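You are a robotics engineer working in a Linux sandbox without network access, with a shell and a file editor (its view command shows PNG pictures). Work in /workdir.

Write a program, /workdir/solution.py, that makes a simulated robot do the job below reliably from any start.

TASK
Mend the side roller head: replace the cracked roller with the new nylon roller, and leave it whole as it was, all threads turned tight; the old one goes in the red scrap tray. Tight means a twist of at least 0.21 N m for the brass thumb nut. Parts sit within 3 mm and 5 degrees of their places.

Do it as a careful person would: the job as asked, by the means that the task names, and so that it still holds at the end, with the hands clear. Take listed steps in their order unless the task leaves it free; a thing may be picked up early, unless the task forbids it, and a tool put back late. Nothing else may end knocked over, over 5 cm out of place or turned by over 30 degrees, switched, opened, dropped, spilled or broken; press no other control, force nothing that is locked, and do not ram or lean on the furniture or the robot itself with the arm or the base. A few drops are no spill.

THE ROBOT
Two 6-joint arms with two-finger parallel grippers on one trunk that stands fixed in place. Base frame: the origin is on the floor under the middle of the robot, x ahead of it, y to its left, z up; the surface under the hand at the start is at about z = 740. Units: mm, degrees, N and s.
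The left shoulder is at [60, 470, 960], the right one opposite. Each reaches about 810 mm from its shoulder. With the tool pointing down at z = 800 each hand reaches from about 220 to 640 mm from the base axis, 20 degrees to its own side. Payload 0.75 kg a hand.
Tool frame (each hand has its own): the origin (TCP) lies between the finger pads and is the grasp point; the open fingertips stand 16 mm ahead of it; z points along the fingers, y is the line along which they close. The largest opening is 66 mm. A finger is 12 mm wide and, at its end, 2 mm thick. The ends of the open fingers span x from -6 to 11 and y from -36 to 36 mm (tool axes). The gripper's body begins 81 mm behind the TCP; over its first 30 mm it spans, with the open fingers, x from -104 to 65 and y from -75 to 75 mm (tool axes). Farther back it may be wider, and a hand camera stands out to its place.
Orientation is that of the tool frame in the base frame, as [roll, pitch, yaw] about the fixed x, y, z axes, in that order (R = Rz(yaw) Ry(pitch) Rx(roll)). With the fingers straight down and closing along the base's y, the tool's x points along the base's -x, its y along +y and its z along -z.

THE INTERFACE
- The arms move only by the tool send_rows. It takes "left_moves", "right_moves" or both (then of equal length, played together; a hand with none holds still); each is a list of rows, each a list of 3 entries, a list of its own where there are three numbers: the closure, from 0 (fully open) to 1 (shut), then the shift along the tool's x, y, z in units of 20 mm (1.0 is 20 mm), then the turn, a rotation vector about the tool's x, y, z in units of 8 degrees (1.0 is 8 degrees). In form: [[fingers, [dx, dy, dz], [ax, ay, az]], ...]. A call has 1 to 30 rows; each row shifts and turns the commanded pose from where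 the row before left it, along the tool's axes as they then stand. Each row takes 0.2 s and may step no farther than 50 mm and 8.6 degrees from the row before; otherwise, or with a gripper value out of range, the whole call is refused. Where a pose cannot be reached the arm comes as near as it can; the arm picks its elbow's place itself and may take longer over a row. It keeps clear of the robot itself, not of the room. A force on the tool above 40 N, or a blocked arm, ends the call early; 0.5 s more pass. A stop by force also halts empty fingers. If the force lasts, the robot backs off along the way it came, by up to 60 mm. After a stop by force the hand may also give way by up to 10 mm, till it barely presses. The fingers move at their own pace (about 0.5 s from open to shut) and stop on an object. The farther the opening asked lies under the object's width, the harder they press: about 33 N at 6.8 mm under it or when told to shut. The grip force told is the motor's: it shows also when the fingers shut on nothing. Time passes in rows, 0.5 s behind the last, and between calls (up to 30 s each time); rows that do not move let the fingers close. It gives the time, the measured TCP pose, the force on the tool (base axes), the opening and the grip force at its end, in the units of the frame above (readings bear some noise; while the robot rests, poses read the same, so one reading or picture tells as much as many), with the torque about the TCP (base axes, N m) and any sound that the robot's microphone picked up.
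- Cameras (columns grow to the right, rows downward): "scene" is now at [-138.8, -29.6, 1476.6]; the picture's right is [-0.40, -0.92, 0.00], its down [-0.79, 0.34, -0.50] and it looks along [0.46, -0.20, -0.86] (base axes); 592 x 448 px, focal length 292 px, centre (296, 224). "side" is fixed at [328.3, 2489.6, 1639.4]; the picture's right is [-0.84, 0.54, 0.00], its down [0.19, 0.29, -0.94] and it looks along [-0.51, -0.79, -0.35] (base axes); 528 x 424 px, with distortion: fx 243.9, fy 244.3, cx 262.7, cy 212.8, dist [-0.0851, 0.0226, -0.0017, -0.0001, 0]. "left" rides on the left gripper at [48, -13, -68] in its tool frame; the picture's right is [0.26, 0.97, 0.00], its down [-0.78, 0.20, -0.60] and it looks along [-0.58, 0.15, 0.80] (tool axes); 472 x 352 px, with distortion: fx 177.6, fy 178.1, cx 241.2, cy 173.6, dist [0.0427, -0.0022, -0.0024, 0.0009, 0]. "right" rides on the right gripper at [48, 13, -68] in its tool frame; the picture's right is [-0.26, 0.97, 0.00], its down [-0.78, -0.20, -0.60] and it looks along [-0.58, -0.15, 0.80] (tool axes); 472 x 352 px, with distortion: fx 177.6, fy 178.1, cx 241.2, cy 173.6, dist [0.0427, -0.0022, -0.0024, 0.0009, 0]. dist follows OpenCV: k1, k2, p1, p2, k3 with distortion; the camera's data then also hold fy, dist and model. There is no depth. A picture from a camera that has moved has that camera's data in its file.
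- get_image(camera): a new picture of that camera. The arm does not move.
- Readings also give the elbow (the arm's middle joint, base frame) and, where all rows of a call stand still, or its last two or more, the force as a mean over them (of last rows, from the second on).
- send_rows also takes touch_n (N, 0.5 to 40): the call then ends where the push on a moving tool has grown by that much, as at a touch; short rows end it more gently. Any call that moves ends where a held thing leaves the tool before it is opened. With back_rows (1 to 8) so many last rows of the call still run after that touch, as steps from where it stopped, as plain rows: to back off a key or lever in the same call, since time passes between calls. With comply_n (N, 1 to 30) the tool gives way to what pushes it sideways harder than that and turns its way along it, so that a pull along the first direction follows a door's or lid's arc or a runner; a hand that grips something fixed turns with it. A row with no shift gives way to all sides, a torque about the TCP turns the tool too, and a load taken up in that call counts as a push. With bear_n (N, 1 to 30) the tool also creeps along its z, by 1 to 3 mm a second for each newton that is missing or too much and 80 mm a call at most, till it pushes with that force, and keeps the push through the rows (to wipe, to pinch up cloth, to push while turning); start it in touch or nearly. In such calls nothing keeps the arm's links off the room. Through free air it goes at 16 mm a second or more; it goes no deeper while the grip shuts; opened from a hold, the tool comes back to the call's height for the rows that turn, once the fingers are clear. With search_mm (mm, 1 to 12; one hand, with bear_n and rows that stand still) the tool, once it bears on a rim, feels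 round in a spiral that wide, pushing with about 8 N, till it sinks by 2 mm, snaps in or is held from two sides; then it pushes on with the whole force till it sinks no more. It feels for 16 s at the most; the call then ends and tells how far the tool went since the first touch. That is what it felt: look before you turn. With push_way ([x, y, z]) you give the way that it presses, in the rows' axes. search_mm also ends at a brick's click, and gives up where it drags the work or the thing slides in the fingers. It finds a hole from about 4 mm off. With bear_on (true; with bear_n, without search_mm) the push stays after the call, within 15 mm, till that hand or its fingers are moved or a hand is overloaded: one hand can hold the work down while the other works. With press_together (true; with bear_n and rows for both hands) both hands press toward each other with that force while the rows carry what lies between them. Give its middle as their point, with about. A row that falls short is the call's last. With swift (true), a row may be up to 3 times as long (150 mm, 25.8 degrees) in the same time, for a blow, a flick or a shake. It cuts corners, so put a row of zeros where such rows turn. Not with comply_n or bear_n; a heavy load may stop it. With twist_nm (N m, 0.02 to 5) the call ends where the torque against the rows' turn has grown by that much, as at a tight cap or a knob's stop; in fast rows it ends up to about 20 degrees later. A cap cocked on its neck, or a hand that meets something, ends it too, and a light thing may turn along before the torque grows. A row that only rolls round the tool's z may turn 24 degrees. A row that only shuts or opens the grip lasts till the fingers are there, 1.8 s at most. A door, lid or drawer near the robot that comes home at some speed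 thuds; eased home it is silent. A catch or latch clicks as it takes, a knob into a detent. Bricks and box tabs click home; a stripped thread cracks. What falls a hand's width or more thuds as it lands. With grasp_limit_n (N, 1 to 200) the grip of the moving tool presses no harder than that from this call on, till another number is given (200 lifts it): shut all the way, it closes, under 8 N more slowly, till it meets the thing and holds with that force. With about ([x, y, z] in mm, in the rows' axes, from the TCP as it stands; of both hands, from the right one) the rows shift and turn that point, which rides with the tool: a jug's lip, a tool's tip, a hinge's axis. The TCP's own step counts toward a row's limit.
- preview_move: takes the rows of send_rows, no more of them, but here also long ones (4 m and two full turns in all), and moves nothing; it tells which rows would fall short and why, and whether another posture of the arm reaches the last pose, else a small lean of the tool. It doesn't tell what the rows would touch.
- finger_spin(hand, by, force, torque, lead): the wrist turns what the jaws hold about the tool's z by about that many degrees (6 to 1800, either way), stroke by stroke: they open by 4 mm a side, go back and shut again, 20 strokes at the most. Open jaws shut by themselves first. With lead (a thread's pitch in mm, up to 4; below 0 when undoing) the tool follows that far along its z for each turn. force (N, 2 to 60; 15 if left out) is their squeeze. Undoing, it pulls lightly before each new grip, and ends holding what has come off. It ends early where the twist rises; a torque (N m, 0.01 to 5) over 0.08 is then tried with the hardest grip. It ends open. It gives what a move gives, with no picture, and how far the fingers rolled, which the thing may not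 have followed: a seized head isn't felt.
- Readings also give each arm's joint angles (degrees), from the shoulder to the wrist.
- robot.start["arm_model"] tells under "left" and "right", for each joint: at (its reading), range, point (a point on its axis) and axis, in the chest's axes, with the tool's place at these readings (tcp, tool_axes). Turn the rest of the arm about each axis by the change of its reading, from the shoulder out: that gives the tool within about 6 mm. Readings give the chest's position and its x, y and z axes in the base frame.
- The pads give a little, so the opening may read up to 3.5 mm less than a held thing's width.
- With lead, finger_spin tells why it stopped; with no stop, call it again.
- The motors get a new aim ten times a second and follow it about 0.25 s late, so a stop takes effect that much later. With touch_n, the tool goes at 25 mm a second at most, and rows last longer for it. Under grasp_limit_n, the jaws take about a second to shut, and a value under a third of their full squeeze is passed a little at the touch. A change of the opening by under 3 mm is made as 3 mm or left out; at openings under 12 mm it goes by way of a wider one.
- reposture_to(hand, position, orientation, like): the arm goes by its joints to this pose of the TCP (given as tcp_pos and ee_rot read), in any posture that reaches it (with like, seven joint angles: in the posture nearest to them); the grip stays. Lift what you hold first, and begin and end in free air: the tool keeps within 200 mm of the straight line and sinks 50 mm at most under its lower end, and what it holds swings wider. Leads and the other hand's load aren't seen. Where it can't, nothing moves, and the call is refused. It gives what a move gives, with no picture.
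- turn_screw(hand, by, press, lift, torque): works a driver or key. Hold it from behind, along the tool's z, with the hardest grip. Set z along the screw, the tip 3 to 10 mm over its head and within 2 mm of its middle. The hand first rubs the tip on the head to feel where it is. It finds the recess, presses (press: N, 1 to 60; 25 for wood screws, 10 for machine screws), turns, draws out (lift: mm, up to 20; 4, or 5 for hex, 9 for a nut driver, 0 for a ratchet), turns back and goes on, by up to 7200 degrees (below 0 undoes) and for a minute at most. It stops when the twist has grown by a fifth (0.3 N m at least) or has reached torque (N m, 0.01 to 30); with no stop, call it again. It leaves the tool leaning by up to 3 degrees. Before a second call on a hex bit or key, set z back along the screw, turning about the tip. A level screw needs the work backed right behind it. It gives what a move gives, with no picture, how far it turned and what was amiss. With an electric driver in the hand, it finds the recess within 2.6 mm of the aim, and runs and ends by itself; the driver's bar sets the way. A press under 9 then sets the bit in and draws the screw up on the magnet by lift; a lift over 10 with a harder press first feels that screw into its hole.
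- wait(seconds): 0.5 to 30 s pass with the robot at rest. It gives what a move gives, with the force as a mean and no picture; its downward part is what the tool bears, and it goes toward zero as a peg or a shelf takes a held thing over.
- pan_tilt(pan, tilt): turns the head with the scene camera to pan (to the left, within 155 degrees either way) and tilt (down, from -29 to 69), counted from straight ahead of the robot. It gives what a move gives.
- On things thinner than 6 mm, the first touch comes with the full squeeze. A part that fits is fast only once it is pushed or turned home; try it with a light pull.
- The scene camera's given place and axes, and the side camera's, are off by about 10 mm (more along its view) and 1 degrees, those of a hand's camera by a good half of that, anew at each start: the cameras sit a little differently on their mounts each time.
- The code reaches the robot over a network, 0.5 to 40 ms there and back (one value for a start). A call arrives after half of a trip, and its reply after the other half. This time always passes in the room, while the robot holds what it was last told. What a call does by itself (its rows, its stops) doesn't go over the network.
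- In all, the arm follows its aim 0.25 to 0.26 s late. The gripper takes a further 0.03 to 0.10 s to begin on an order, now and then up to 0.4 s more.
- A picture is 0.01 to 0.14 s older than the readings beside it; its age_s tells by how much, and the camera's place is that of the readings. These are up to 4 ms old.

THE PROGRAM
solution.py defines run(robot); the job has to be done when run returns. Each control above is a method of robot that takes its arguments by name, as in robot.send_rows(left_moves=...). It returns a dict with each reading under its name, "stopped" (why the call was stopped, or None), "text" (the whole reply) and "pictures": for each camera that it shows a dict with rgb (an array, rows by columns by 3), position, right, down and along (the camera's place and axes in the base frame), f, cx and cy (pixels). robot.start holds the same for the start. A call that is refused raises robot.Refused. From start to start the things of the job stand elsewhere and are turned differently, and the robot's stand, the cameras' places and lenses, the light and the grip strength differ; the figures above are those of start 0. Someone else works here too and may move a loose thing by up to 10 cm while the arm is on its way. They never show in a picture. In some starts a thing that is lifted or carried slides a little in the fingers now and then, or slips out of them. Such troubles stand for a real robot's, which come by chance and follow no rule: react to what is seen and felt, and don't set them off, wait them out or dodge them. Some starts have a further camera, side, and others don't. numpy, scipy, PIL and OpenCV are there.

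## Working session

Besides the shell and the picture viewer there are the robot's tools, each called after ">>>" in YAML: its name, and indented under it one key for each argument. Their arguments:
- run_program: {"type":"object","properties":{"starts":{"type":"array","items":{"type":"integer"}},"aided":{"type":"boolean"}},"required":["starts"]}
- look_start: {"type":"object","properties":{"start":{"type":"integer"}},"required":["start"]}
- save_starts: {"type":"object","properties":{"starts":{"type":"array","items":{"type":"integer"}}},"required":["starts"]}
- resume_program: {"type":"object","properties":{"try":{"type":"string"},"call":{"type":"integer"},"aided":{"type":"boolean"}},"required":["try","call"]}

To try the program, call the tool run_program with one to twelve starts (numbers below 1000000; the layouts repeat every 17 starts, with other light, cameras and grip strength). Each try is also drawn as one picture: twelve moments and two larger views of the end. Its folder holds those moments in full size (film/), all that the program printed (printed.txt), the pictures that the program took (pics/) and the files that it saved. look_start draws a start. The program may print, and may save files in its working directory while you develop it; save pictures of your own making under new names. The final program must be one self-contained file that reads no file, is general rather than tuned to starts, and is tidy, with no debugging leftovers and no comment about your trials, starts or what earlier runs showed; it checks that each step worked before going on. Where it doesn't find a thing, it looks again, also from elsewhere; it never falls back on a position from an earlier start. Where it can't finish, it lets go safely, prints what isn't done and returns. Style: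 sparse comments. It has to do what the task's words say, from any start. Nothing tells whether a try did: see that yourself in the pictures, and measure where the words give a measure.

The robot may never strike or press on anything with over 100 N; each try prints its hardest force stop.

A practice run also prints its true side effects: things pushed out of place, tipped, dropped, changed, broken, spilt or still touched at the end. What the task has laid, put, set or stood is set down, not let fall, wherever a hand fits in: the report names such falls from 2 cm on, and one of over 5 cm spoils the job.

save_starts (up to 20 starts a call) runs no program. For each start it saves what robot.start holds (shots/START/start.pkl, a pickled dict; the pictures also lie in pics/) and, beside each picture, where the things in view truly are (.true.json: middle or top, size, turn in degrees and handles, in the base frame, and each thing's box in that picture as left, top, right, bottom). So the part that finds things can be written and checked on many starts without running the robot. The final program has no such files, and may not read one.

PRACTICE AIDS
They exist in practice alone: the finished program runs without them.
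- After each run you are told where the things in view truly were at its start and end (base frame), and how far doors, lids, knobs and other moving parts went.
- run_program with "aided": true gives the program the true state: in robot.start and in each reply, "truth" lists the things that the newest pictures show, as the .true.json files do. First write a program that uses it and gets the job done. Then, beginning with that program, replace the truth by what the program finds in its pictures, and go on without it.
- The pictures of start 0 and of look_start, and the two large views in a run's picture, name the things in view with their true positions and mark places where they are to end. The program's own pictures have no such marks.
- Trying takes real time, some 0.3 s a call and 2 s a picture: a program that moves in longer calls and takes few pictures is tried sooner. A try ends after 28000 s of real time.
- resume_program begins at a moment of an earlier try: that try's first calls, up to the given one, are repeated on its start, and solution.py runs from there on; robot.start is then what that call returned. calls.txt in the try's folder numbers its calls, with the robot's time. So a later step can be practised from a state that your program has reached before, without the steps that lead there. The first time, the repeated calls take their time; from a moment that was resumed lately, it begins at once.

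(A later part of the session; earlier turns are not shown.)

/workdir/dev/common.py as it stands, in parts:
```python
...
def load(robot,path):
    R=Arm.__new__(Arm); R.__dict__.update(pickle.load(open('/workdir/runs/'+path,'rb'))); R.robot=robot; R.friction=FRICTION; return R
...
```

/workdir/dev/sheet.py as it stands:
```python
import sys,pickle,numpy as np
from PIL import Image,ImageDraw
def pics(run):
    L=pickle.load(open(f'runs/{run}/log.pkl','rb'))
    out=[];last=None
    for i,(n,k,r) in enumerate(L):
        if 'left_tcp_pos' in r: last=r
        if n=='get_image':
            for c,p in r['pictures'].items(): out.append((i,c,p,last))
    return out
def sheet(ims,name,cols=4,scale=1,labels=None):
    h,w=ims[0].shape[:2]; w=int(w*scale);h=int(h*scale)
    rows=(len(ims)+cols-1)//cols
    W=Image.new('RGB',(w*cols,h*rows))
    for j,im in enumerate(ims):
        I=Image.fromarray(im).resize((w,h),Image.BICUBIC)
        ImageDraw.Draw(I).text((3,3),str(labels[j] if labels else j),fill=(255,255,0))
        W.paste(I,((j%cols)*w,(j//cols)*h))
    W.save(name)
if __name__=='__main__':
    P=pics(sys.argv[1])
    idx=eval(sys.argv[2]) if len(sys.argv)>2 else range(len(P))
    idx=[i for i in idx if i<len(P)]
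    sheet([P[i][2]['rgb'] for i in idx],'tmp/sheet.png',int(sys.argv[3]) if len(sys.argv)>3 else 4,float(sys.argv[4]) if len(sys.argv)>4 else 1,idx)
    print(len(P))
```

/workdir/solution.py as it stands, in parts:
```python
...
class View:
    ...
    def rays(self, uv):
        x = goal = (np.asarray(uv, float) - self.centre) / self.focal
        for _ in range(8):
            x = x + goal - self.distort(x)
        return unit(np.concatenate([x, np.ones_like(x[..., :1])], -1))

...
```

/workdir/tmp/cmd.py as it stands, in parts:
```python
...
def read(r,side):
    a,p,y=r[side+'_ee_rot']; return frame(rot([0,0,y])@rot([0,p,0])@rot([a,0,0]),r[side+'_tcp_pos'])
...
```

```bash
cd /workdir && sed -n 341,662p src/d_job.py
```

```text
    def rise(self, arm, height):
        arm.go(arm.within_reach(shift(z=height) @ arm.pose()), step=12)

    def reach_for(self, arm, part, grasp, over):
        """Bring the open fingers down around a part on the head."""
        self.travel(arm, arm.within_reach(shift(z=over + 50 - part.tips - part.pose[2, 3]) @ grasp))
        arm.grip(part.opening)
        self.observe(arm)
        arm.go(shift(z=max(over + 12 - part.tips - part.pose[2, 3], 24)) @ grasp, step=12)
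        if not self.observe(arm).anchored:
            raise Failed(f'the {arm.side} camera has lost sight of the head')
        arm.go(arm.above(grasp, 20), step=8, lead=1)
        if not arm.glide(grasp):
            raise Failed(f'something is in the way of the {part.name}')

    def draw_off(self, arm, part):
        """Lift the held part straight up off its post."""
        pose = upright(arm.pose() @ arm.held)
        clear = shift(*(part.seat - pose)[:2, 3], part.rim + 14 - pose[2, 3]) @ pose @ inv(arm.held)
        for _ in range(4):
            arm.go(clear, step=6)
            if (arm.pose() @ arm.held)[2, 3] > part.rim + 6:
                self.observe(arm)
                return
        raise Failed(f'the {part.name} does not come off its post')

    def take_off(self, arm, part):
        pose = self.turned(arm, part, part.pose)
        lean = self.lean_for(arm, part, pose, part.rim + 20)
        for _ in range(3):
            self.reach_for(arm, part, pose @ part.grasp(lean), part.rim)
            if self.clasp(arm, part, pose):
                return self.draw_off(arm, part)
        raise Failed(f'the fingers find no hold on the {part.name}')

    def pick_up(self, arm, part, least=0):
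        for _ in range(5):
            self.locate(arm, part)
            pose, lean = self.plan_pick(arm, part, least)
            self.travel(arm, shift(z=40) @ pose @ part.grasp(lean))
            arm.grip(part.opening)
            if not self.spot(arm, self.observe(arm), part, 0) or apart(part.pose, pose) > 10:
                continue
            pose = part.pose if part.shape is BAR else shift(*gap(pose, part.pose)[:3]) @ pose
            arm.go(shift(z=20) @ pose @ part.grasp(lean), step=8, lead=1)
            if not arm.go(pose @ part.grasp(lean), step=5, lead=1, touch_n=12) and self.clasp(arm, part, pose):
                self.rise(arm, 30)
                self.observe(arm)
                return
            self.rise(arm, 60)
        raise Failed(f'the fingers find no hold on the {part.name}')

    def lower(self, arm, pose, within=2.):
        """Lower the held part toward the pose until it bears on something; give its height over the pose."""
        height = (arm.pose() @ arm.held)[2, 3] - pose[2, 3]
        for _ in range(6):
            touched = arm.go(shift(z=-8) @ pose @ inv(arm.held), step=4, lead=0, touch_n=4)
            before, height = height, (arm.pose() @ arm.held)[2, 3] - pose[2, 3]
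            if touched and height < within or before - height < 1:
                break
        return height

    def set_down(self, arm, place):
        """Stand the held part at the place. False if it meets something higher up."""
        self.travel(arm, shift(z=40) @ place @ inv(arm.held))
        self.observe(arm)
        arm.go(shift(z=15) @ place @ inv(arm.held), step=10)
        if self.lower(arm, place, 4) > 6:
            self.rise(arm, 30)
            return False
        self.let_go(arm, upright(arm.pose() @ arm.held))
        self.rise(arm, 45)
        return True

    def put_aside(self, arm, users=()):
        part = arm.load
        taken = []
        for place in self.free_places(arm, part, users):
            if any(apart(place, other) < 50 for other in taken):
                continue
            if self.set_down(arm, place):
                return
            taken.append(place)
        raise Failed(f'there is no room on the bench for the {part.name}')

    def slip_on(self, arm, part, rest):
        """Put the held part over its post and lower it to the height where it rests."""
        for _ in range(5):
            seat = self.turned(arm, part, part.seat)
            rim, bottom = shift(z=part.rim - seat[2, 3]) @ seat, shift(z=rest - seat[2, 3]) @ seat
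            aside = shift(y=-2 * arm.mount[1, 3] * (part.shape is BAR))
            self.travel(arm, arm.within_reach(shift(z=45) @ rim @ inv(arm.held) @ aside))
            self.observe(arm)
            arm.go(arm.above(rim @ inv(arm.held), 26), step=10)
            if not self.observe(arm).anchored:
                continue
            arm.glide(rim @ inv(arm.held), 4)
            height = self.lower(arm, bottom)
            for _ in range(3):
                if height < 2:
                    return
                down = (-arm.pose()[2, :3]).tolist()
                arm.rows([STILL] * 5, bear_n=5, search_mm=3, push_way=down)
                before, height = height, self.lower(arm, bottom)
                if before - height < 2 or apart(arm.pose() @ arm.held, seat) > 4:
                    break
            if height < 2 and apart(arm.pose() @ arm.held, seat) < 4:
                return
            self.draw_off(arm, part)
        raise Failed(f'the {part.name} does not go onto its post')

    # ---- threads

    def strokes(self, arm, nut):
        """The grip in the middle of a stroke, the stroke's axis and half its sweep.

        A nearly upright hand just rolls. One that has to lean swings about the post, in short strokes."""
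        pose = arm.facing(nut.seat[:3, 3])
        lean = self.lean_for(arm, nut, pose, THREAD_TOP)
        if lean <= 6:
            grasp = pose @ nut.grasp(lean)
            return grasp, grasp[:3, 2], 160
        return pose @ nut.grasp(self.lean_for(arm, nut, pose @ yawed(45), THREAD_TOP)), -UP, 45

    def swing(self, arm, nut, start, end, climb=0., **options):
        """Set the fingers, then turn the hand between two angles of the stroke. True if stopped early."""
        grasp, axis, half = self.strokes(arm, nut)
        n = int(abs(end - start) / (24 if half > 90 else 7.5)) + 1
        poses = [shift(z=nut.pose[2, 3] - nut.seat[2, 3] + climb * i / n)
                 @ turn_about(apply(grasp, [0, 0, 10]), axis * (start + (end - start) * i / n)) @ grasp
                 for i in range(1, n + 1)]
        if half < 90:
            return arm.follow(poses, first=[STILL], **options)
        stopped = arm.rows([STILL] + [np.array([0, 0, -climb, 0, 0, end - start]) / n] * n, **options)
        if arm.width > nut.width + 5 and np.linalg.norm(gap(arm.pose(), poses[-1])[:3]) > 3:
            arm.go(poses[-1], lead=1)
        return stopped

    def stroke(self, arm, nut, start, end, press=0., **options):
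        """Go back to the start with open fingers and turn the nut to the end. True if stopped early."""
        arm.closure = 1 - 42 / 66
        self.swing(arm, nut, self.angle(arm, nut), start)
        arm.closure = 1 - 18 / 66
        climb = np.clip(nut.pose[2, 3] + (start - end) / 360 * PITCH, nut.seat[2, 3], THREAD_TOP) - nut.pose[2, 3]
        stopped = self.swing(arm, nut, start, end, climb - press, **options)
        if not arm.holds(nut):
            raise Failed(f'the fingers find no hold on the {nut.name}')
        nut.pose = shift(z=climb) @ nut.pose
        return stopped

    def angle(self, arm, nut):
        grasp, axis, _ = self.strokes(arm, nut)
        return gap(grasp, arm.pose())[3:] @ axis

    def unscrew(self, arm, nut):
        grasp, _, half = self.strokes(arm, nut)
        self.reach_for(arm, nut, shift(z=nut.pose[2, 3] - nut.seat[2, 3]) @ grasp, nut.pose[2, 3] + 16)
        for turns in (max(THREAD_TOP - nut.pose[2, 3], 0) / PITCH + .7, 1, 1, 2, 2):
            for _ in range(int(np.ceil((360 * turns - half) / (2 * half)))):
                self.stroke(arm, nut, half, -half)
            self.stroke(arm, nut, half, 0)
            before = arm.pose()
            pull = np.r_[4 * before[2, :3], 0, 0, 0]
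            arm.rows([pull] * 3 + [STILL])
            if arm.pose()[2, 3] > before[2, 3] + 3.5:
                nut.on_head = False
                arm.load, arm.held = nut, inv(before) @ arm.facing(nut.pose[:3, 3])
                return self.draw_off(arm, nut)
            arm.rows([-pull] * 3)
        raise Failed(f'the {nut.name} does not come off')

    def screw_down(self, arm, nut):
        """Run the nut down, then tighten it in small steps. True if it has taken the twist."""
        grasp, _, half = self.strokes(arm, nut)
        self.reach_for(arm, nut, shift(z=nut.pose[2, 3] - nut.seat[2, 3]) @ grasp, nut.pose[2, 3] + 16)
        for i in range(int(9 * 180 / half)):
            if self.stroke(arm, nut, -half, half, press=2 * (2 * i * half < 360), twist_nm=.15):
                break
        self.stroke(arm, nut, -30, -22)
        felt = [0]
        while len(felt) < 15 and felt[-1] < FIRM:
            arm.rows([np.r_[0, 0, 0, -4 * arm.pose()[2, :3]], STILL])
            felt.append(arm.twist_felt())
        arm.grip(42)
        self.swing(arm, nut, self.angle(arm, nut), 0)
        self.rise(arm, 45)
        return max(felt) > TIGHT

    # ---- the steps

    def other(self, arm):
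        return self.left if arm is self.right else self.right

    def take(self, arm, part, least=0):
        if arm.load is part:
            return
        if not part.on_head:
            self.bring_near(arm, part, 30)
            self.pick_up(arm, part, least)
        elif part.shape is NUT:
            self.unscrew(arm, part)
        else:
            self.take_off(arm, part)

    def bring_near(self, arm, part, most):
        """Have the other hand pass the part across the bench if this one would lean too much to take it."""
        other = self.other(arm)
        if not other.load and self.lean_for(arm, part, self.turned(arm, part, part.pose), 40) > most:
            self.pick_up(other, part)
        if other.load:
            self.put_aside(other, [arm])

    def remove(self, part):
        arm = self.nearer(part, part.seat)
        self.take(arm, part)
        self.put_aside(arm)

    def scrap(self, part):
        arm = self.nearer(part, part.seat)
        self.take(arm, part)
        self.find_tray(arm)
        if not self.set_down(arm, arm.facing(self.tray[:3, 3] + 4 * UP)):
            raise Failed('something is in the way in the scrap tray')

    def fit_on(self, part):
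        arm = self.nearer(part, part.seat)
        rest = THREAD_TOP if part.shape is NUT else part.seat[2, 3]
        if not part.on_head or part.pose[2, 3] > rest + 2.5:
            self.take(arm, part, self.lean_for(arm, part, self.turned(arm, part, part.seat), part.rim + 26))
            self.slip_on(arm, part, rest)
            self.let_go(arm, shift(z=rest - part.seat[2, 3]) @ part.seat, True)
            self.rise(arm, part.rim + 45 - rest - part.tips)
        tight = part.shape is not NUT or self.screw_down(arm, part)
        if not self.check_post(arm, part):
            if part.shape is NUT and part.on_head and tight:
                self.unscrew(arm, part)
            raise Failed(f'the {part.name} does not sit on its seat')
        if not tight:
            raise Failed(f'the {part.name} is not tight')

    def survey(self):
        self.calibrate(self.left)
        self.calibrate(self.right)
        view = self.find_head(self.right, [(470, -80), (470, -200), (450, 50), (380, -120), (560, -120), (470, -320)])
        post = self.find_cracked(view)
        self.old, self.new, self.steel = self.nylons[post], nylon_roller(list(POSTS)[post]), self.steels[post]
        self.old.name, self.old.looks = 'cracked roller', yellowed
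        self.new.name, self.new.on_head = 'new nylon roller', False
        self.find_tray(self.right)
        self.left.head = self.right.head
        self.find_head(self.left, [(0, 0), (0, -70), (-50, 40), (50, -20)])
        self.find_new(self.new)
        self.parts.append(self.new)

    def steps(self):
        right_nut, left_nut = self.nuts
        return [('find the head, the tray and the new roller', self.survey),
                ('bring the new roller near', lambda: self.bring_near(self.nearer(self.new, self.new.seat), self.new, 16)),
                ('take off the left thumb nut', lambda: self.remove(left_nut)),
                ('take off the right thumb nut', lambda: self.remove(right_nut)),
                ('take off the tie bar', lambda: self.remove(self.bar)),
                ('take off the steel roller', lambda: self.remove(self.steel)),
                ('put the cracked roller in the scrap tray', lambda: self.scrap(self.old)),
                ('fit the new roller', lambda: self.fit_on(self.new)),
                ('refit the steel roller', lambda: self.fit_on(self.steel)),
                ('refit the tie bar', lambda: self.fit_on(self.bar)),
                ('refit and tighten the right thumb nut', lambda: self.fit_on(right_nut)),
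                ('refit and tighten the left thumb nut', lambda: self.fit_on(left_nut))]

    # ---- troubles

    def regain(self):
        """After a failed try: bring the hand clear and find out where a lost part has got to."""
        arm = self.active
        if arm is None:
            return
        part, arm.load = arm.load, None
        arm.rows([STILL] * 3)
        if part and arm.holds(part):
            arm.load = part
        else:
            arm.grip(max(arm.width, part.opening if part else 50))
            if part:
                pose = upright(arm.pose() @ arm.held)
                part.pose = shift(z=-pose[2, 3]) @ pose
        self.rise(arm, max(OVER_HEAD + 10 - (arm.pose() @ arm.tip())[2, 3], 5))
        if part and not arm.load and apart(part.pose, part.seat) < 40:
            self.check_post(arm, part)

    def attempt(self, step):
        for tries_left in range(4, -1, -1):
            try:
                return step()
            except Failed:
                self.regain()
                if not tries_left:
                    raise

    def withdraw(self):
        """Set down whatever is still held and bring the hands clear."""
        for arm in self.arms:
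            if arm.load:
                self.put_aside(arm)
        if self.active:
            self.park(self.active)


def run(robot):
    job = Job(robot)
    steps = job.steps()
    try:
        while steps:
            job.attempt(steps[0][1])
            steps.pop(0)
        print('The roller is replaced and the head is whole again.')
    except (Failed, robot.Refused) as trouble:
        print(f'Stopped because {trouble}. Not done: ' + '; '.join(name for name, _ in steps) + '.')
    try:
        job.attempt(job.withdraw)
    except (Failed, robot.Refused) as trouble:
        print(f'The hands are not clear because {trouble}.')
```

```bash
cd /workdir && ls runs/022_start6 && cat runs/022_start6/out.txt | cut -c1-260 | head -60; cat dev/harness.py dev/trace.py
```

```text
calls.txt
film
film.png
log.pkl
out.txt
p240_1000.pkl
p330_1000.pkl
p330_850.pkl
pics
printed.txt
solution.py
v112.jpg
v114.jpg
v116.jpg
every row is in reach
180 760 230 right hand would fall short: row 1 (row 1: the arm would meet the robot's body; short by 4.0 mm and 0.0 degrees; no clear posture reaches the last pose from here; it does with the tool turned by [-11.0, 10.0, 0.0] degrees about the base axes)
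180 800 190 right hand would fall short: row 1 (row 1: the arm would meet the robot's body; short by 6.0 mm and 0.0 degrees; no clear posture reaches the last pose from here; it does with the tool turned by [0.0, 15.0, 0.0] degrees about the base axes)
180 840 180 right hand would fall short: row 1 (row 1: the arm would meet the robot's body; short by 8.0 mm and 0.0 degrees; no clear posture reaches the last pose from here)
-90 760 230 right hand would fall short: row 1 (row 1: the arm would meet the robot's body; short by 12.0 mm and 0.0 degrees; no clear posture reaches the last pose from here; it does with the tool turned by [-11.0, 11.0, 0.0] degrees about the base axes)
-90 800 220 right hand would fall short: row 1 (row 1: the arm would meet the robot's body; short by 11.0 mm and 0.0 degrees; no clear posture reaches the last pose from here; it does with the tool turned by [0.0, 15.0, 0.0] degrees about the base axes)
-90 840 200 right hand would fall short: row 1 (row 1: the arm would meet the robot's body; short by 12.0 mm and 0.0 degrees; no clear posture reaches the last pose from here; it does with the tool turned by [0.0, 15.0, 0.0] degrees about the base axes)
0 760 200 right hand would fall short: row 1 (row 1: the arm would meet the robot's body; short by 11.0 mm and 0.0 degrees; no clear posture reaches the last pose from here; it does with the tool turned by [-9.0, 12.0, 0.0] degrees about the base axes)
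0 800 190 right hand would fall short: row 1 (row 1: the arm would meet the robot's body; short by 8.0 mm and 0.0 degrees; no clear posture reaches the last pose from here; it does with the tool turned by [-9.0, 12.0, 0.0] degrees about the base axes)
0 840 170 right hand would fall short: row 1 (row 1: the arm would meet the robot's body; short by 11.0 mm and 0.0 degrees; no clear posture reaches the last pose from here)
330 1000 True [[   0.23    0.91    0.34  307.06]
 [   0.97   -0.2    -0.14 -190.43]
 [  -0.06    0.37   -0.93 1067.27]
 [   0.      0.      0.      1.  ]]
330 850 True [[   0.24    0.91    0.35  309.98]
 [   0.97   -0.21   -0.14 -188.66]
 [  -0.06    0.37   -0.93  921.12]
 [   0.      0.      0.      1.  ]]
240 1000 True [[   0.23    0.91    0.35  218.94]
 [   0.97   -0.19   -0.15 -190.68]
 [  -0.07    0.37   -0.93 1064.43]
 [   0.      0.      0.      1.  ]]


# ================= development harness =================
import sys, time, pickle, traceback
np.set_printoptions(precision=2, suppress=True, linewidth=220)
LOG = []
T0 = time.time()


class Proxy:
    def __init__(s, robot):
        s._r = robot; s.start = robot.start; s.Refused = robot.Refused; s.n = 0; s.t = robot.start.get('time_s', 0); s.truth = None
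        LOG.append(('start', {}, robot.start))

    def __getattr__(s, name):
        def f(**k):
            r = getattr(s._r, name)(**k); s.n += 1; s.t = r.get('time_s', s.t); s.truth = r.get('truth') or s.truth
            LOG.append((name, k, r)); return r
        return f


def dump(view, name, uv=None, agrees=None, scale=2):
    img = cv2.resize(view.rgb, None, fx=scale, fy=scale, interpolation=cv2.INTER_CUBIC)
    if uv is not None:
        for i, (u, v) in enumerate(uv):
            ok = agrees is None or agrees[i]
            cv2.circle(img, (int(round((u + .5) * scale - .5)), int(round((v + .5) * scale - .5))), 1, (0, 255, 0) if ok else (255, 0, 0), -1)
    cv2.imwrite(name + '.jpg', img[..., ::-1])


def say(*a):
    print(f'[{ROBOT.n} t={ROBOT.t:.0f} r={time.time() - T0:.0f}]', *a, flush=True)


def wrap(robot, body):
    global ROBOT
    ROBOT = Proxy(robot); old = sys.stdout; sys.stdout = open('out.txt', 'w')
    try:
        body(ROBOT)
    except Exception:
        traceback.print_exc(file=sys.stdout); print(traceback.format_exc()[-300:], file=old)
    finally:
        sys.stdout.flush(); sys.stdout = old
        pickle.dump(LOG, open('log.pkl', 'wb'))


# ================= development tracing =================
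import os, functools
DEPTH=[0]; FITS=[]
def short(x):
    if isinstance(x,Arm): return x.side[0].upper()
    if isinstance(x,Part): return x.name
    if isinstance(x,View): return 'view'+('' if getattr(x,'anchored',0) else '(free)')
    if isinstance(x,np.ndarray) and x.shape==(4,4): return str(np.round(x[:3,3],1))
    if isinstance(x,(float,np.floating)): return f'{x:.2f}'
    if isinstance(x,(tuple,list)): return '('+' '.join(short(y) for y in x[:3])+')'
    return str(x)
def state(arm):
    P=arm.pose(); s=f'tcp{P[:3,3].round(1)} w{arm.width}'
    if arm.load:
        Q=P@arm.held; s+=f' load{Q[:3,3].round(1)} tilt{rotvec(Q[:3,:3]@upright(Q)[:3,:3].T)[:2].round(1)}'+(f' yaw{bearing(Q[:,0]):.2f}' if arm.load.shape is BAR else '')
    return s+f" F{arm.reply[arm.side+'_ft_force']} tw{arm.twist_felt():.2f}"
def truth_of(name,near):
    t=ROBOT.truth or []; t=t if isinstance(t,list) else t['things']
    return [(a['centre'],a['yaw'],a['tilt']) for a in t if name.split()[-2 if 'roller' in name else -1] in a['name'] and 'centre' in a and 'black' not in a['name']]
def traced(cls,name,post=None):
    f=getattr(cls,name)
    def g(self,*a,**k):
        DEPTH[0]+=1
        try: r=f(self,*a,**k)
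        except Exception as e:
            say(' '*DEPTH[0]+name,*map(short,a),'RAISED',type(e).__name__,e); raise
        finally: DEPTH[0]-=1
        arm=self if isinstance(self,Arm) else next((x for x in a if isinstance(x,Arm)),None)
        say(' '*DEPTH[0]+name,*map(short,a),'->',short(r),*([post(self,a,r)] if post else [state(arm)] if arm else []))
        return r
    setattr(cls,name,g)
_fit=Fit.__init__
def fit_init(self,view,T,cov,bodies,*a,**k):
    _fit(self,view,T,cov,bodies,*a,**k); self.n=len(bodies); view.__dict__.setdefault('fits',[]).append(self)
Fit.__init__=fit_init
def show(view):
    F=[f for f in view.__dict__.get('fits',[]) if f.uv is not None]; G=[f for f in F if f.quality>.5] or F[-1:]
    view.__dict__.setdefault('no',ROBOT.n)
    dump(view,f'v{view.no:03d}',np.vstack([f.uv for f in G]) if G else None,np.concatenate([f.agrees for f in G]) if G else None)
    new=F[view.__dict__.get('told',0):]; view.told=len(F)
    return ' | '.join(f"{'head' if f.n>1 else 'part'} q{f.quality:.2f} n{f.count} x{f.x.round(1)}" for f in sorted(new,key=lambda f:-f.quality)[:3])
traced(Job,'observe',lambda j,a,r:show(r))
traced(Job,'spot',lambda j,a,r:short(a[2].pose)+' '+show(a[1]))
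traced(Job,'height_on_post',lambda j,a,r:show(a[1]))
traced(Job,'find_tray',lambda j,a,r:short(j.tray))
traced(Job,'calibrate',lambda j,a,r:untwist(inv(a[0].given)@a[0].mount))
traced(Job,'find_head',lambda j,a,r:str(untwist(a[0].head))+str(a[0].errors[:6]))
for n in 'find_cracked plan_pick clasp draw_off lower set_down slip_on stroke unscrew screw_down let_go reach_for regain'.split(): traced(Job,n)
traced(Arm,'glide')
_rows=Arm.rows
def rows_(self,rows,**k):
    try: return _rows(self,rows,**k)
    finally:
        r=self.reply; e={a:b for a,b in r.items() if a not in ROBOT.start and a!='truth' and 'mean' not in a and 'allow' not in a and 'so far' not in a}
        e={a:b for a,b in e.items() if not(a.startswith('stopped in') and ('touch_n' in k or 'twist_nm' in k) and 'grew' in b)}
        if e: say('      NOTE',str(e)[:330],state(self) if 'search_mm' in k else '')
Arm.rows=rows_
def save(job,i):
    arms=job.arms
    for a in arms: a.robot=None
    job.robot=None
    import copyreg
    names={id(v):k for k,v in globals().items() if isinstance(v,(Box,Lathe)) or callable(v) and k in('golden','yellowed','grey','white')}
    class P(pickle.Pickler):
        def persistent_id(s,o):
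            if isinstance(o,type) and o.__name__ in('Job','Arm','Part'): return o.__name__
            return names.get(id(o))
    P(open(f'job{i}.pkl','wb')).dump(job)
    for a in arms: a.robot=ROBOT
    job.robot=ROBOT; say(f'===== checkpoint {i} call {CALL0+ROBOT.n}')
def restore(path):
    class U(pickle.Unpickler):
        def persistent_load(s,k): return globals()[k.replace('dark','grey')]
    job=U(open('/workdir/runs/'+path,'rb')).load(); job.robot=ROBOT
    for a in job.arms: a.robot=ROBOT; a.note(ROBOT.start)
    return job
def loud(step):
    def f():
        try: step()
        except Failed as e: say('FAILED TRY:',e); raise
    return f
def body(robot):
    job=restore(f'{FROM}/job{STEP}.pkl') if FROM else Job(robot)
    for i,(name,step) in enumerate(job.steps()):
        if i<STEP or i>=UNTIL: continue
        save(job,i); say('=====',name); job.attempt(loud(step))
    save(job,UNTIL)
    if UNTIL>=12: job.attempt(job.withdraw); say('ALL DONE')
def run(robot): wrap(robot,body)
```

```bash
cd /workdir && python dev/vs.py 022_start6 "[112,114,116]" 3 0.6; cat dev/vs.py; cat dev/sum.py; cat tmp/lib2.py
```

```text
import sys,glob,cv2,numpy as np
run=sys.argv[1]; fs=sorted(glob.glob(f'runs/{run}/v*.jpg'))
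sel=eval(sys.argv[2]) if len(sys.argv)>2 and sys.argv[2] else None
if sel is not None: fs=[f for f in fs if int(f[-7:-4]) in sel]
cols=int(sys.argv[3]) if len(sys.argv)>3 else 3; sc=float(sys.argv[4]) if len(sys.argv)>4 else .6
ims=[]
for f in fs:
    im=cv2.resize(cv2.imread(f),None,fx=sc,fy=sc,interpolation=cv2.INTER_AREA); cv2.putText(im,f[-7:-4],(4,16),0,.55,(0,255,255),2); ims.append(im)
while len(ims)%cols: ims.append(ims[0]*0)
cv2.imwrite('tmp/sheet.png',np.vstack([np.hstack(ims[i:i+cols]) for i in range(0,len(ims),cols)]))
import sys,glob,re,os
for d in sorted(sum([glob.glob(f'runs/{a}*') for a in sys.argv[1:]],[]),key=lambda d:(d[:8],int(d.split('start')[1]))):
    if not os.path.exists(d+'/out.txt'): print(d,'no out'); continue
    L=open(d+'/out.txt').read().splitlines(); done=any('ALL DONE' in l for l in L)
    cp=[re.search(r't=(\d+).*checkpoint (\d+) call (\d+)',l).groups() for l in L if 'checkpoint' in l]
    print('##',d[5:],'DONE' if done else 'NOT DONE',' '.join(f'{b}:{c}' for a,b,c in cp),'searches',sum('first touch' in l for l in L),[l for l in L if l.startswith('[')][-1].split(']')[0])
    n=0
    for l in L:
        odd='NOTE' in l and not any(k in l for k in('force on the tool changed by as much','first touch','torque against'))
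        if 'FAILED TRY' in l or odd or l.startswith('<run_path>') or re.match(r'\w+Error',l) or ('glide' in l or 'clasp' in l or 'set_down' in l) and '-> False' in l:
            n+=1
            if n<12: print('   ',re.sub(r'\s+',' ',l)[:230])
    if n>=12: print('    ...',n)
import sys,pickle,types,time,glob,copy
exec(''.join(open(f).read() for f in sorted(glob.glob('/workdir/src/*.py'))))
np.set_printoptions(precision=2,suppress=True,linewidth=200)
sys.path.insert(0,'/workdir/dev')
from sheet import sheet
def load_job(run,i):
    class U(pickle.Unpickler):
        def persistent_load(s,k): return globals()[k.replace('dark','grey')]
    return U(open(f'/workdir/runs/{run}/job{i}.pkl','rb')).load()
_L={}
def log(run):
    if run not in _L: _L[run]=pickle.load(open(f'/workdir/runs/{run}/log.pkl','rb'))
    return _L[run]
def view_at(run,n,job):
    L=log(run); name,k,r=L[n]; assert name=='get_image'
    arm=getattr(job,k['camera']); arm.note(next(L[j][2] for j in range(n,-1,-1) if 'left_tcp_pos' in L[j][2]))
    arm.robot=types.SimpleNamespace(get_image=lambda camera:r)
    return arm,arm.look()
def draw(view,uv=None,agrees=None,scale=3,box=None):
    img=cv2.resize(view.rgb,None,fx=scale,fy=scale,interpolation=cv2.INTER_CUBIC)
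    if uv is not None:
        for i,(u,v) in enumerate(uv): cv2.circle(img,(int(round((u+.5)*scale-.5)),int(round((v+.5)*scale-.5))),1,(0,255,0) if agrees is None or agrees[i] else (255,0,0),-1)
    if box is not None: img=img[box[1]*scale:box[3]*scale,box[0]*scale:box[2]*scale]
    return np.ascontiguousarray(img)
```

View /workdir/tmp/sheet.png

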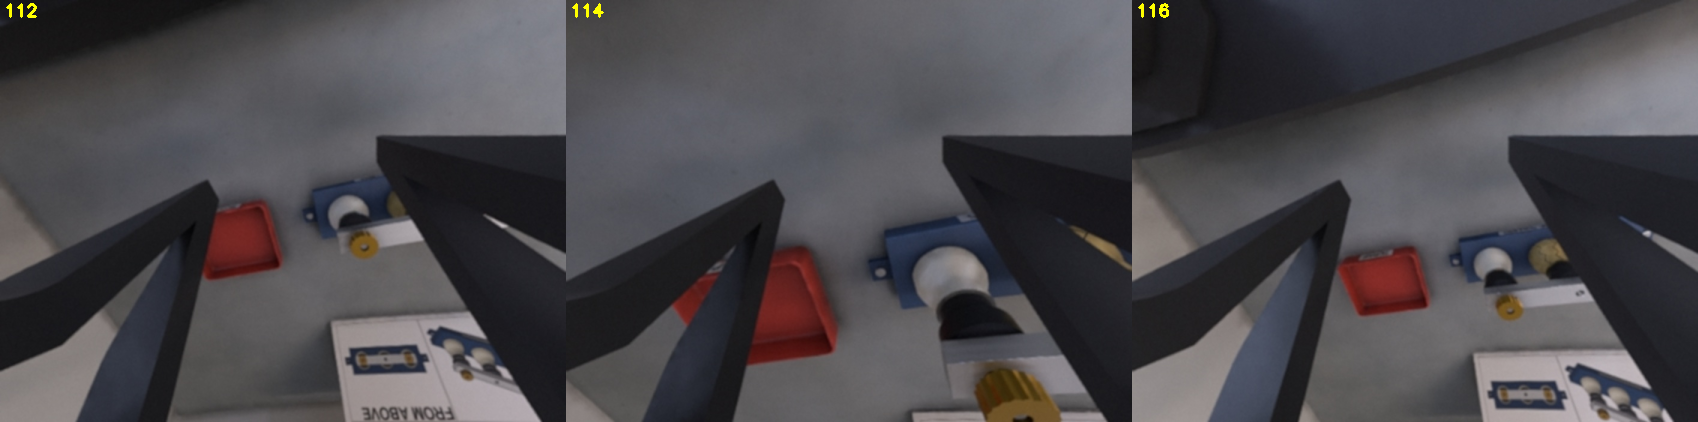

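```bash
cd /workdir && cat > tmp/plat.py <<'E'
exec(open('/workdir/tmp/lib2.py').read())
for n in ('p330_1000','p240_1000'):
    rgb,T,f,c,l=pickle.load(open(f'runs/022_start6/{n}.pkl','rb'))
    v=View(dict(rgb=rgb,right=T[:3,0],down=T[:3,1],along=T[:3,2],position=T[:3,3],f=f[0],fy=f[1],cx=c[0],cy=c[1],dist=l),0)
    g=v.image.mean(2)
    for u in (10,60,110,160,210,260):
        col=g[:160,u]; d=np.diff(col); i=d.argmax()
        r=T[:3,:3]@v.rays(np.array([u,i+.5]))
        print(n,u,i,[ (T[:3,3]+r*(z-T[2,3])/r[2]).round()[:2] for z in (740,760,800,840)])
E
python tmp/plat.py; sed -n 1,40p runs/022_start6/solution.py | head -0; tail -30 runs/022_start6/solution.py; cat tmp/plan.py
```

```text
p330_1000 10 63 [array([ 166., -559.]), array([ 175., -536.]), array([ 192., -491.]), array([ 209., -446.])]
p330_1000 60 48 [array([ 166., -467.]), array([ 174., -450.]), array([ 192., -416.]), array([ 209., -383.])]
p330_1000 110 31 [array([ 164., -379.]), array([ 172., -367.]), array([ 190., -344.]), array([ 208., -321.])]
p330_1000 160 18 [array([ 167., -298.]), array([ 176., -292.]), array([ 193., -279.]), array([ 210., -265.])]
p330_1000 210 2 [array([ 168., -221.]), array([ 177., -220.]), array([ 194., -216.]), array([ 211., -212.])]
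p330_1000 260 17 [array([ 202., -156.]), array([ 208., -158.]), array([ 221., -163.]), array([ 234., -167.])]
p240_1000 10 131 [array([ 172., -652.]), array([ 174., -624.]), array([ 180., -567.]), array([ 186., -510.])]
p240_1000 60 119 [array([ 172., -545.]), array([ 174., -523.]), array([ 180., -479.]), array([ 186., -436.])]
p240_1000 110 97 [array([ 158., -435.]), array([ 161., -420.]), array([ 169., -390.]), array([ 177., -360.])]
p240_1000 160 93 [array([ 171., -346.]), array([ 174., -337.]), array([ 180., -317.]), array([ 186., -298.])]
p240_1000 210 79 [array([ 170., -256.]), array([ 173., -252.]), array([ 179., -244.]), array([ 185., -236.])]
p240_1000 260 64 [array([ 170., -174.]), array([ 173., -175.]), array([ 179., -177.]), array([ 185., -179.])]
    print(f'[{ROBOT.n} t={ROBOT.t:.0f} r={time.time() - T0:.0f}]', *a, flush=True)


def wrap(robot, body):
    global ROBOT
    ROBOT = Proxy(robot); old = sys.stdout; sys.stdout = open('out.txt', 'w')
    try:
        body(ROBOT)
    except Exception:
        traceback.print_exc(file=sys.stdout); print(traceback.format_exc()[-300:], file=old)
    finally:
        sys.stdout.flush(); sys.stdout = old
        pickle.dump(LOG, open('log.pkl', 'wb'))
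def body(robot):
    job=Job(robot); arm=job.right
    job.calibrate(arm)
    job.find_head(arm,[(470,-80),(470,-200),(450,50)])
    B=inv(arm.head)
    for yaw in (180,-90,0):
        job.travel(arm,B@shift(300,-250,900)@yawed(yaw+8*(yaw==0)*-1)@pointing(0))
        for z in (760,800,840):
            for x in range(300,140,-10):
                T=arm.kinematics(arm.q)[0]; G=frame(T[:3,:3],[x,-250,z]); d=untwist(inv(T)@G)
                r=robot.preview_move(right_moves=[[0,(d[:3]/20).tolist(),[0,0,0]]])
                if x==300 and z==760 and yaw==180: print(r['text'][:300])
                if 'short' in r['text'] and 'none' not in r['text'].lower()[:60]: print(yaw,z,x,r['text'][:260].replace('\n',' ')); break
    for x,z in ((330,1000),(330,850),(240,1000)):
        job.travel(arm,B@shift(x,-200,z)@yawed(180)@pointing(-15)); v=job.observe(arm); print(x,z,v.anchored,arm.head@inv(v.T))
        pickle.dump((v.rgb,arm.head@inv(v.T),v.focal,v.centre,v.lens),open(f'p{x}_{z}.pkl','wb')); dump(v,f'v{ROBOT.n:03d}')
def run(robot): wrap(robot,body)
import pickle,types,time
exec(''.join(open('/workdir/src/'+f).read() for f in('a_geo.py','b_see.py','c_arm.py','d_job.py')))
np.set_printoptions(precision=0,suppress=True,linewidth=200)
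H={0:(450,-20),4:(450,-20),8:(450,-20),9:(450,-20),11:(450,-20),2:(500,-120),5:(450,-170),7:(500,-70),16:(500,-70)}
N=[(344,52),(576,161),(403,45),(286,33),(471,291),(338,68),(617,103),(378,53),(304,-39),(483,229),(303,232),(350,74),(338,94),(400,114),(333,153),(466,149),(541,160)]
for s in range(17):
    rob=types.SimpleNamespace(start=pickle.load(open(f'shots/{s}/start.pkl','rb')))
    j=Job(rob); h=H.get(s,(450,-70))
    for a in j.arms: a.head=shift(*h,740)
    j.tray=shift(15,-275); j.old,j.new,j.steel=j.nylons[1],nylon_roller(0),j.steels[1]; j.new.on_head=False; j.new.pose=shift(N[s][0]-h[0],N[s][1]-h[1]); j.parts.append(j.new)
    out=[f'{s} {h} new{j.new.pose[:2,3]}']; t=time.time()
    def park(arm,part,near,lean,users=()):
        arm.held=inv(part.grasp(lean)); part.on_head=False
        p=next(j.free_places(arm,part,users),None)
        if p is None: out.append('NO ROOM '+part.name); return
        part.pose=p; out.append(f'{arm.side[0]}{lean}{p[:2,3]}')
    try:
        arm=j.nearer(j.new,j.new.seat); other=j.left if arm is j.right else j.right
        if j.lean_for(arm,j.new,j.turned(arm,j.new,j.new.pose),40)>16:
            pose,lean=j.plan_pick(other,j.new,0); park(other,j.new,j.new.pose,lean,[arm]); out[-1]='PASS '+out[-1]
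        for part,near in ((j.nuts[1],(-120,180)),(j.nuts[0],(-130,-130)),(j.bar,(-130,-300)),(j.steel,(-130,-50))):
            arm=j.nearer(part,part.seat); park(arm,part,shift(*near),j.lean_for(arm,part,j.turned(arm,part,part.seat),part.rim+20))
        out.append('| picks')
        for part in (j.new,j.steel,j.bar,*j.nuts):
            arm=j.nearer(part,part.seat); least=j.lean_for(arm,part,j.turned(arm,part,part.seat),part.rim+26)
            pose,lean=j.plan_pick(arm,part,least); out.append(f'{least}>{lean}'); part.on_head=True
    except Failed as e: out.append(str(e))
    print(*out,f'{time.time()-t:.1f}s')
```

```bash
cd /workdir && python dev/sum.py 021; cat dev/t.sh; cat tmp/raw.py tmp/cmd.py
```

```text
## 021_start1 NOT DONE 0:0 1:24 2:40 3:113 4:162 5:183 6:204 7:224 8:277 9:306 searches 4 [336 t=547 r=463
    [53 t=64 r=51] NOTE {'stops so far': '1, the hardest at 40 N', 'stopped in row 8 (left hand)': 'the force on the tool passed its limit at 40 N (the readings are from after the stop); the commanded pose is now the measured one'} 
    [54 t=65 r=53] NOTE {'stops so far': '2, the hardest at 40 N', 'stopped in row 2 (left hand)': 'the force on the tool passed its limit at 40 N (the readings are from after the stop); the commanded pose is now the measured one'} 
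    [55 t=69 r=55] FAILED TRY: the fingers find no hold on the left thumb nut
    [71 t=90 r=69] NOTE {'stops so far': '3, the hardest at 58 N', 'stopped in row 2 (left hand)': 'the force on the tool passed its limit at 58 N (the readings are from after the stop); the commanded pose is now the measured one'} 
    [72 t=93 r=71] FAILED TRY: the fingers find no hold on the left thumb nut
    [313 t=517 r=445] FAILED TRY: the tie bar lies where the right hand cannot take it
    [318 t=533 r=453] FAILED TRY: the tie bar lies where the right hand cannot take it
    [323 t=536 r=456] FAILED TRY: the tie bar lies where the right hand cannot take it
    [328 t=540 r=459] FAILED TRY: the tie bar lies where the right hand cannot take it
    [333 t=544 r=461] FAILED TRY: the tie bar lies where the right hand cannot take it
    <run_path>.Failed: the tie bar lies where the right hand cannot take it
## 021_start2 DONE 0:0 1:29 2:29 3:103 4:147 5:168 6:187 7:209 8:234 9:262 10:286 11:346 12:439 searches 0 [440 t=844 r=687
## 021_start5 DONE 0:0 1:24 2:24 3:63 4:146 5:166 6:186 7:208 8:255 9:281 10:309 11:369 12:430 searches 2 [431 t=721 r=590
    [116 t=238 r=182] NOTE {'stopped in row 3 (right hand)': 'the held thing left the tool; the commanded pose is now the measured one'} 
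    [116 t=238 r=182] FAILED TRY: the right thumb nut has slipped out of the fingers
## 021_start6 NOT DONE 0:0 1:24 2:40 3:79 4:168 5:189 6:208 7:231 8:281 9:307 searches 2 [337 t=556 r=458
    [140 t=280 r=211] FAILED TRY: the right thumb nut does not come off
    [314 t=523 r=438] FAILED TRY: the tie bar lies where the right hand cannot take it
    [319 t=542 r=448] FAILED TRY: the tie bar lies where the right hand cannot take it
    [324 t=546 r=450] FAILED TRY: the tie bar lies where the right hand cannot take it
    [329 t=550 r=454] FAILED TRY: the tie bar lies where the right hand cannot take it
    [334 t=553 r=456] FAILED TRY: the tie bar lies where the right hand cannot take it
    <run_path>.Failed: the tie bar lies where the right hand cannot take it
## 021_start7 NOT DONE 0:0 1:24 2:24 3:134 4:171 5:190 6:210 7:232 8:261 9:286 10:312 11:368 searches 1 [507 t=979 r=801
    [63 t=148 r=137] NOTE {'stops so far': 1, 'stopped in row 9 (left hand)': 'the arm was blocked; the commanded pose is now the measured one'} 
    [63 t=148 r=137] FAILED TRY: the fingers find no hold on the left thumb nut
    [65 t=151 r=141] NOTE {'left hand out of reach, approached as far as the arm can': "row 1 (row 1: the arm can't take that pose from this posture; short by 0.0 mm and 3.0 degrees)", 'stops so far': 1} 
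    [415 t=792 r=648] NOTE {'stops so far': '2, the hardest at 48 N', 'stopped in row 1 (left hand)': 'the force on the tool passed its limit at 48 N (the readings are from after the stop); the commanded pose is now the measured one'}
    [415 t=792 r=648] FAILED TRY: the fingers find no hold on the left thumb nut
    [438 t=842 r=688] NOTE {'stops so far': '3, the hardest at 48 N', 'stopped in row 1 (left hand)': 'the force on the tool passed its limit at 47 N (the readings are from after the stop); the commanded pose is now the measured one'}
    [438 t=842 r=688] FAILED TRY: the fingers find no hold on the left thumb nut
    [455 t=867 r=706] NOTE {'stops so far': '4, the hardest at 48 N', 'stopped in row 1 (left hand)': 'the force on the tool passed its limit at 46 N (the readings are from after the stop); the commanded pose is now the measured one'}
    [455 t=867 r=706] FAILED TRY: the fingers find no hold on the left thumb nut
    [456 t=867 r=707] NOTE {'stops so far': '5, the hardest at 48 N', 'stopped in row 1 (left hand)': 'the force on the tool passed its limit at 40 N (the readings are from after the stop); the commanded pose is now the measured one'}
    [477 t=914 r=743] NOTE {'stops so far': '6, the hardest at 48 N', 'stopped in row 11 (left hand)': 'the arm was blocked; the commanded pose is now the measured one'} 
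    ... 16
## 021_start9 DONE 0:0 1:24 2:40 3:80 4:118 5:138 6:156 7:177 8:204 9:230 10:252 11:311 12:370 searches 1 [371 t=584 r=462
#!/bin/bash
# t.sh run from to [width]: trace lines between two calls
awk -v a=$2 -v b=$3 '/^\[/{n=substr($1,2)+0} n>=a&&n<=b' runs/$1/out.txt | sed -E "s/ r=[0-9]+\]/]/; s/the force on the tool changed by as much as was asked[^}]*/touch/; s/; the commanded pose[^}]*//; s/ +/ /g; s/\[ /[/g; s/ \]/]/g" | cut -c1-${4:-200}
exec(open('/workdir/tmp/lib2.py').read())
np.set_printoptions(precision=1)
run,step,side,a,b=sys.argv[1],int(sys.argv[2]),sys.argv[3],int(sys.argv[4]),int(sys.argv[5])
j=load_job(run,step); arm=getattr(j,side); L=log(run)
for i in range(a,b+1):
    n,k,r=L[i]
    if n!='send_rows' or side+'_moves' not in k: continue
    arm.note(r); P=arm.pose(); m=k[side+'_moves']
    print(i,f"t{r['time_s']:.1f} n{len(m)} c{m[0][0]:.2f}",P[:3,3],'z',(P[:2,2]*57.3),arm.q,'F',r[side+'_ft_force'],'w',r[side+'_width'],'str%.0f'%arm.stretch(P),[x[:14] for x in r if x.startswith('stopped in') or 'reach' in x])
exec(open('/workdir/tmp/lib2.py').read())
np.set_printoptions(precision=1)
def read(r,side):
    a,p,y=r[side+'_ee_rot']; return frame(rot([0,0,y])@rot([0,p,0])@rot([a,0,0]),r[side+'_tcp_pos'])
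def track(run,side,step=3):
    j=load_job(run,step); arm=getattr(j,side); L=log(run); C=read(L[0][2],side); arm.note(L[0][2])
    for i,(n,k,r) in enumerate(L):
        if n!='send_rows' or side+'_moves' not in k: continue
        m=k[side+'_moves']; st=[r[x] for x in r if x.startswith('stopped in')]
        for c,d,a in m: C=C@frame(rot(np.array(a)*8),np.array(d)*20)
        arm.note(r); M=read(r,side)
        if st: C=M
        dq=arm.solve(C,arm.q)-arm.q
        yield i,len(m),m[0][0],gap(M,C),dq,r[side+'_ft_force'],bool(st)
if __name__=='__main__':
    run,side,a,b=sys.argv[1],sys.argv[2],int(sys.argv[3]),int(sys.argv[4])
    for i,n,c,g,dq,F,st in track(run,side):
        if a<=i<=b: print(i,f'n{n} c{c:.2f}','cmd-meas',g[:3],'dq',dq,'F',F,'STOP'*st)
```

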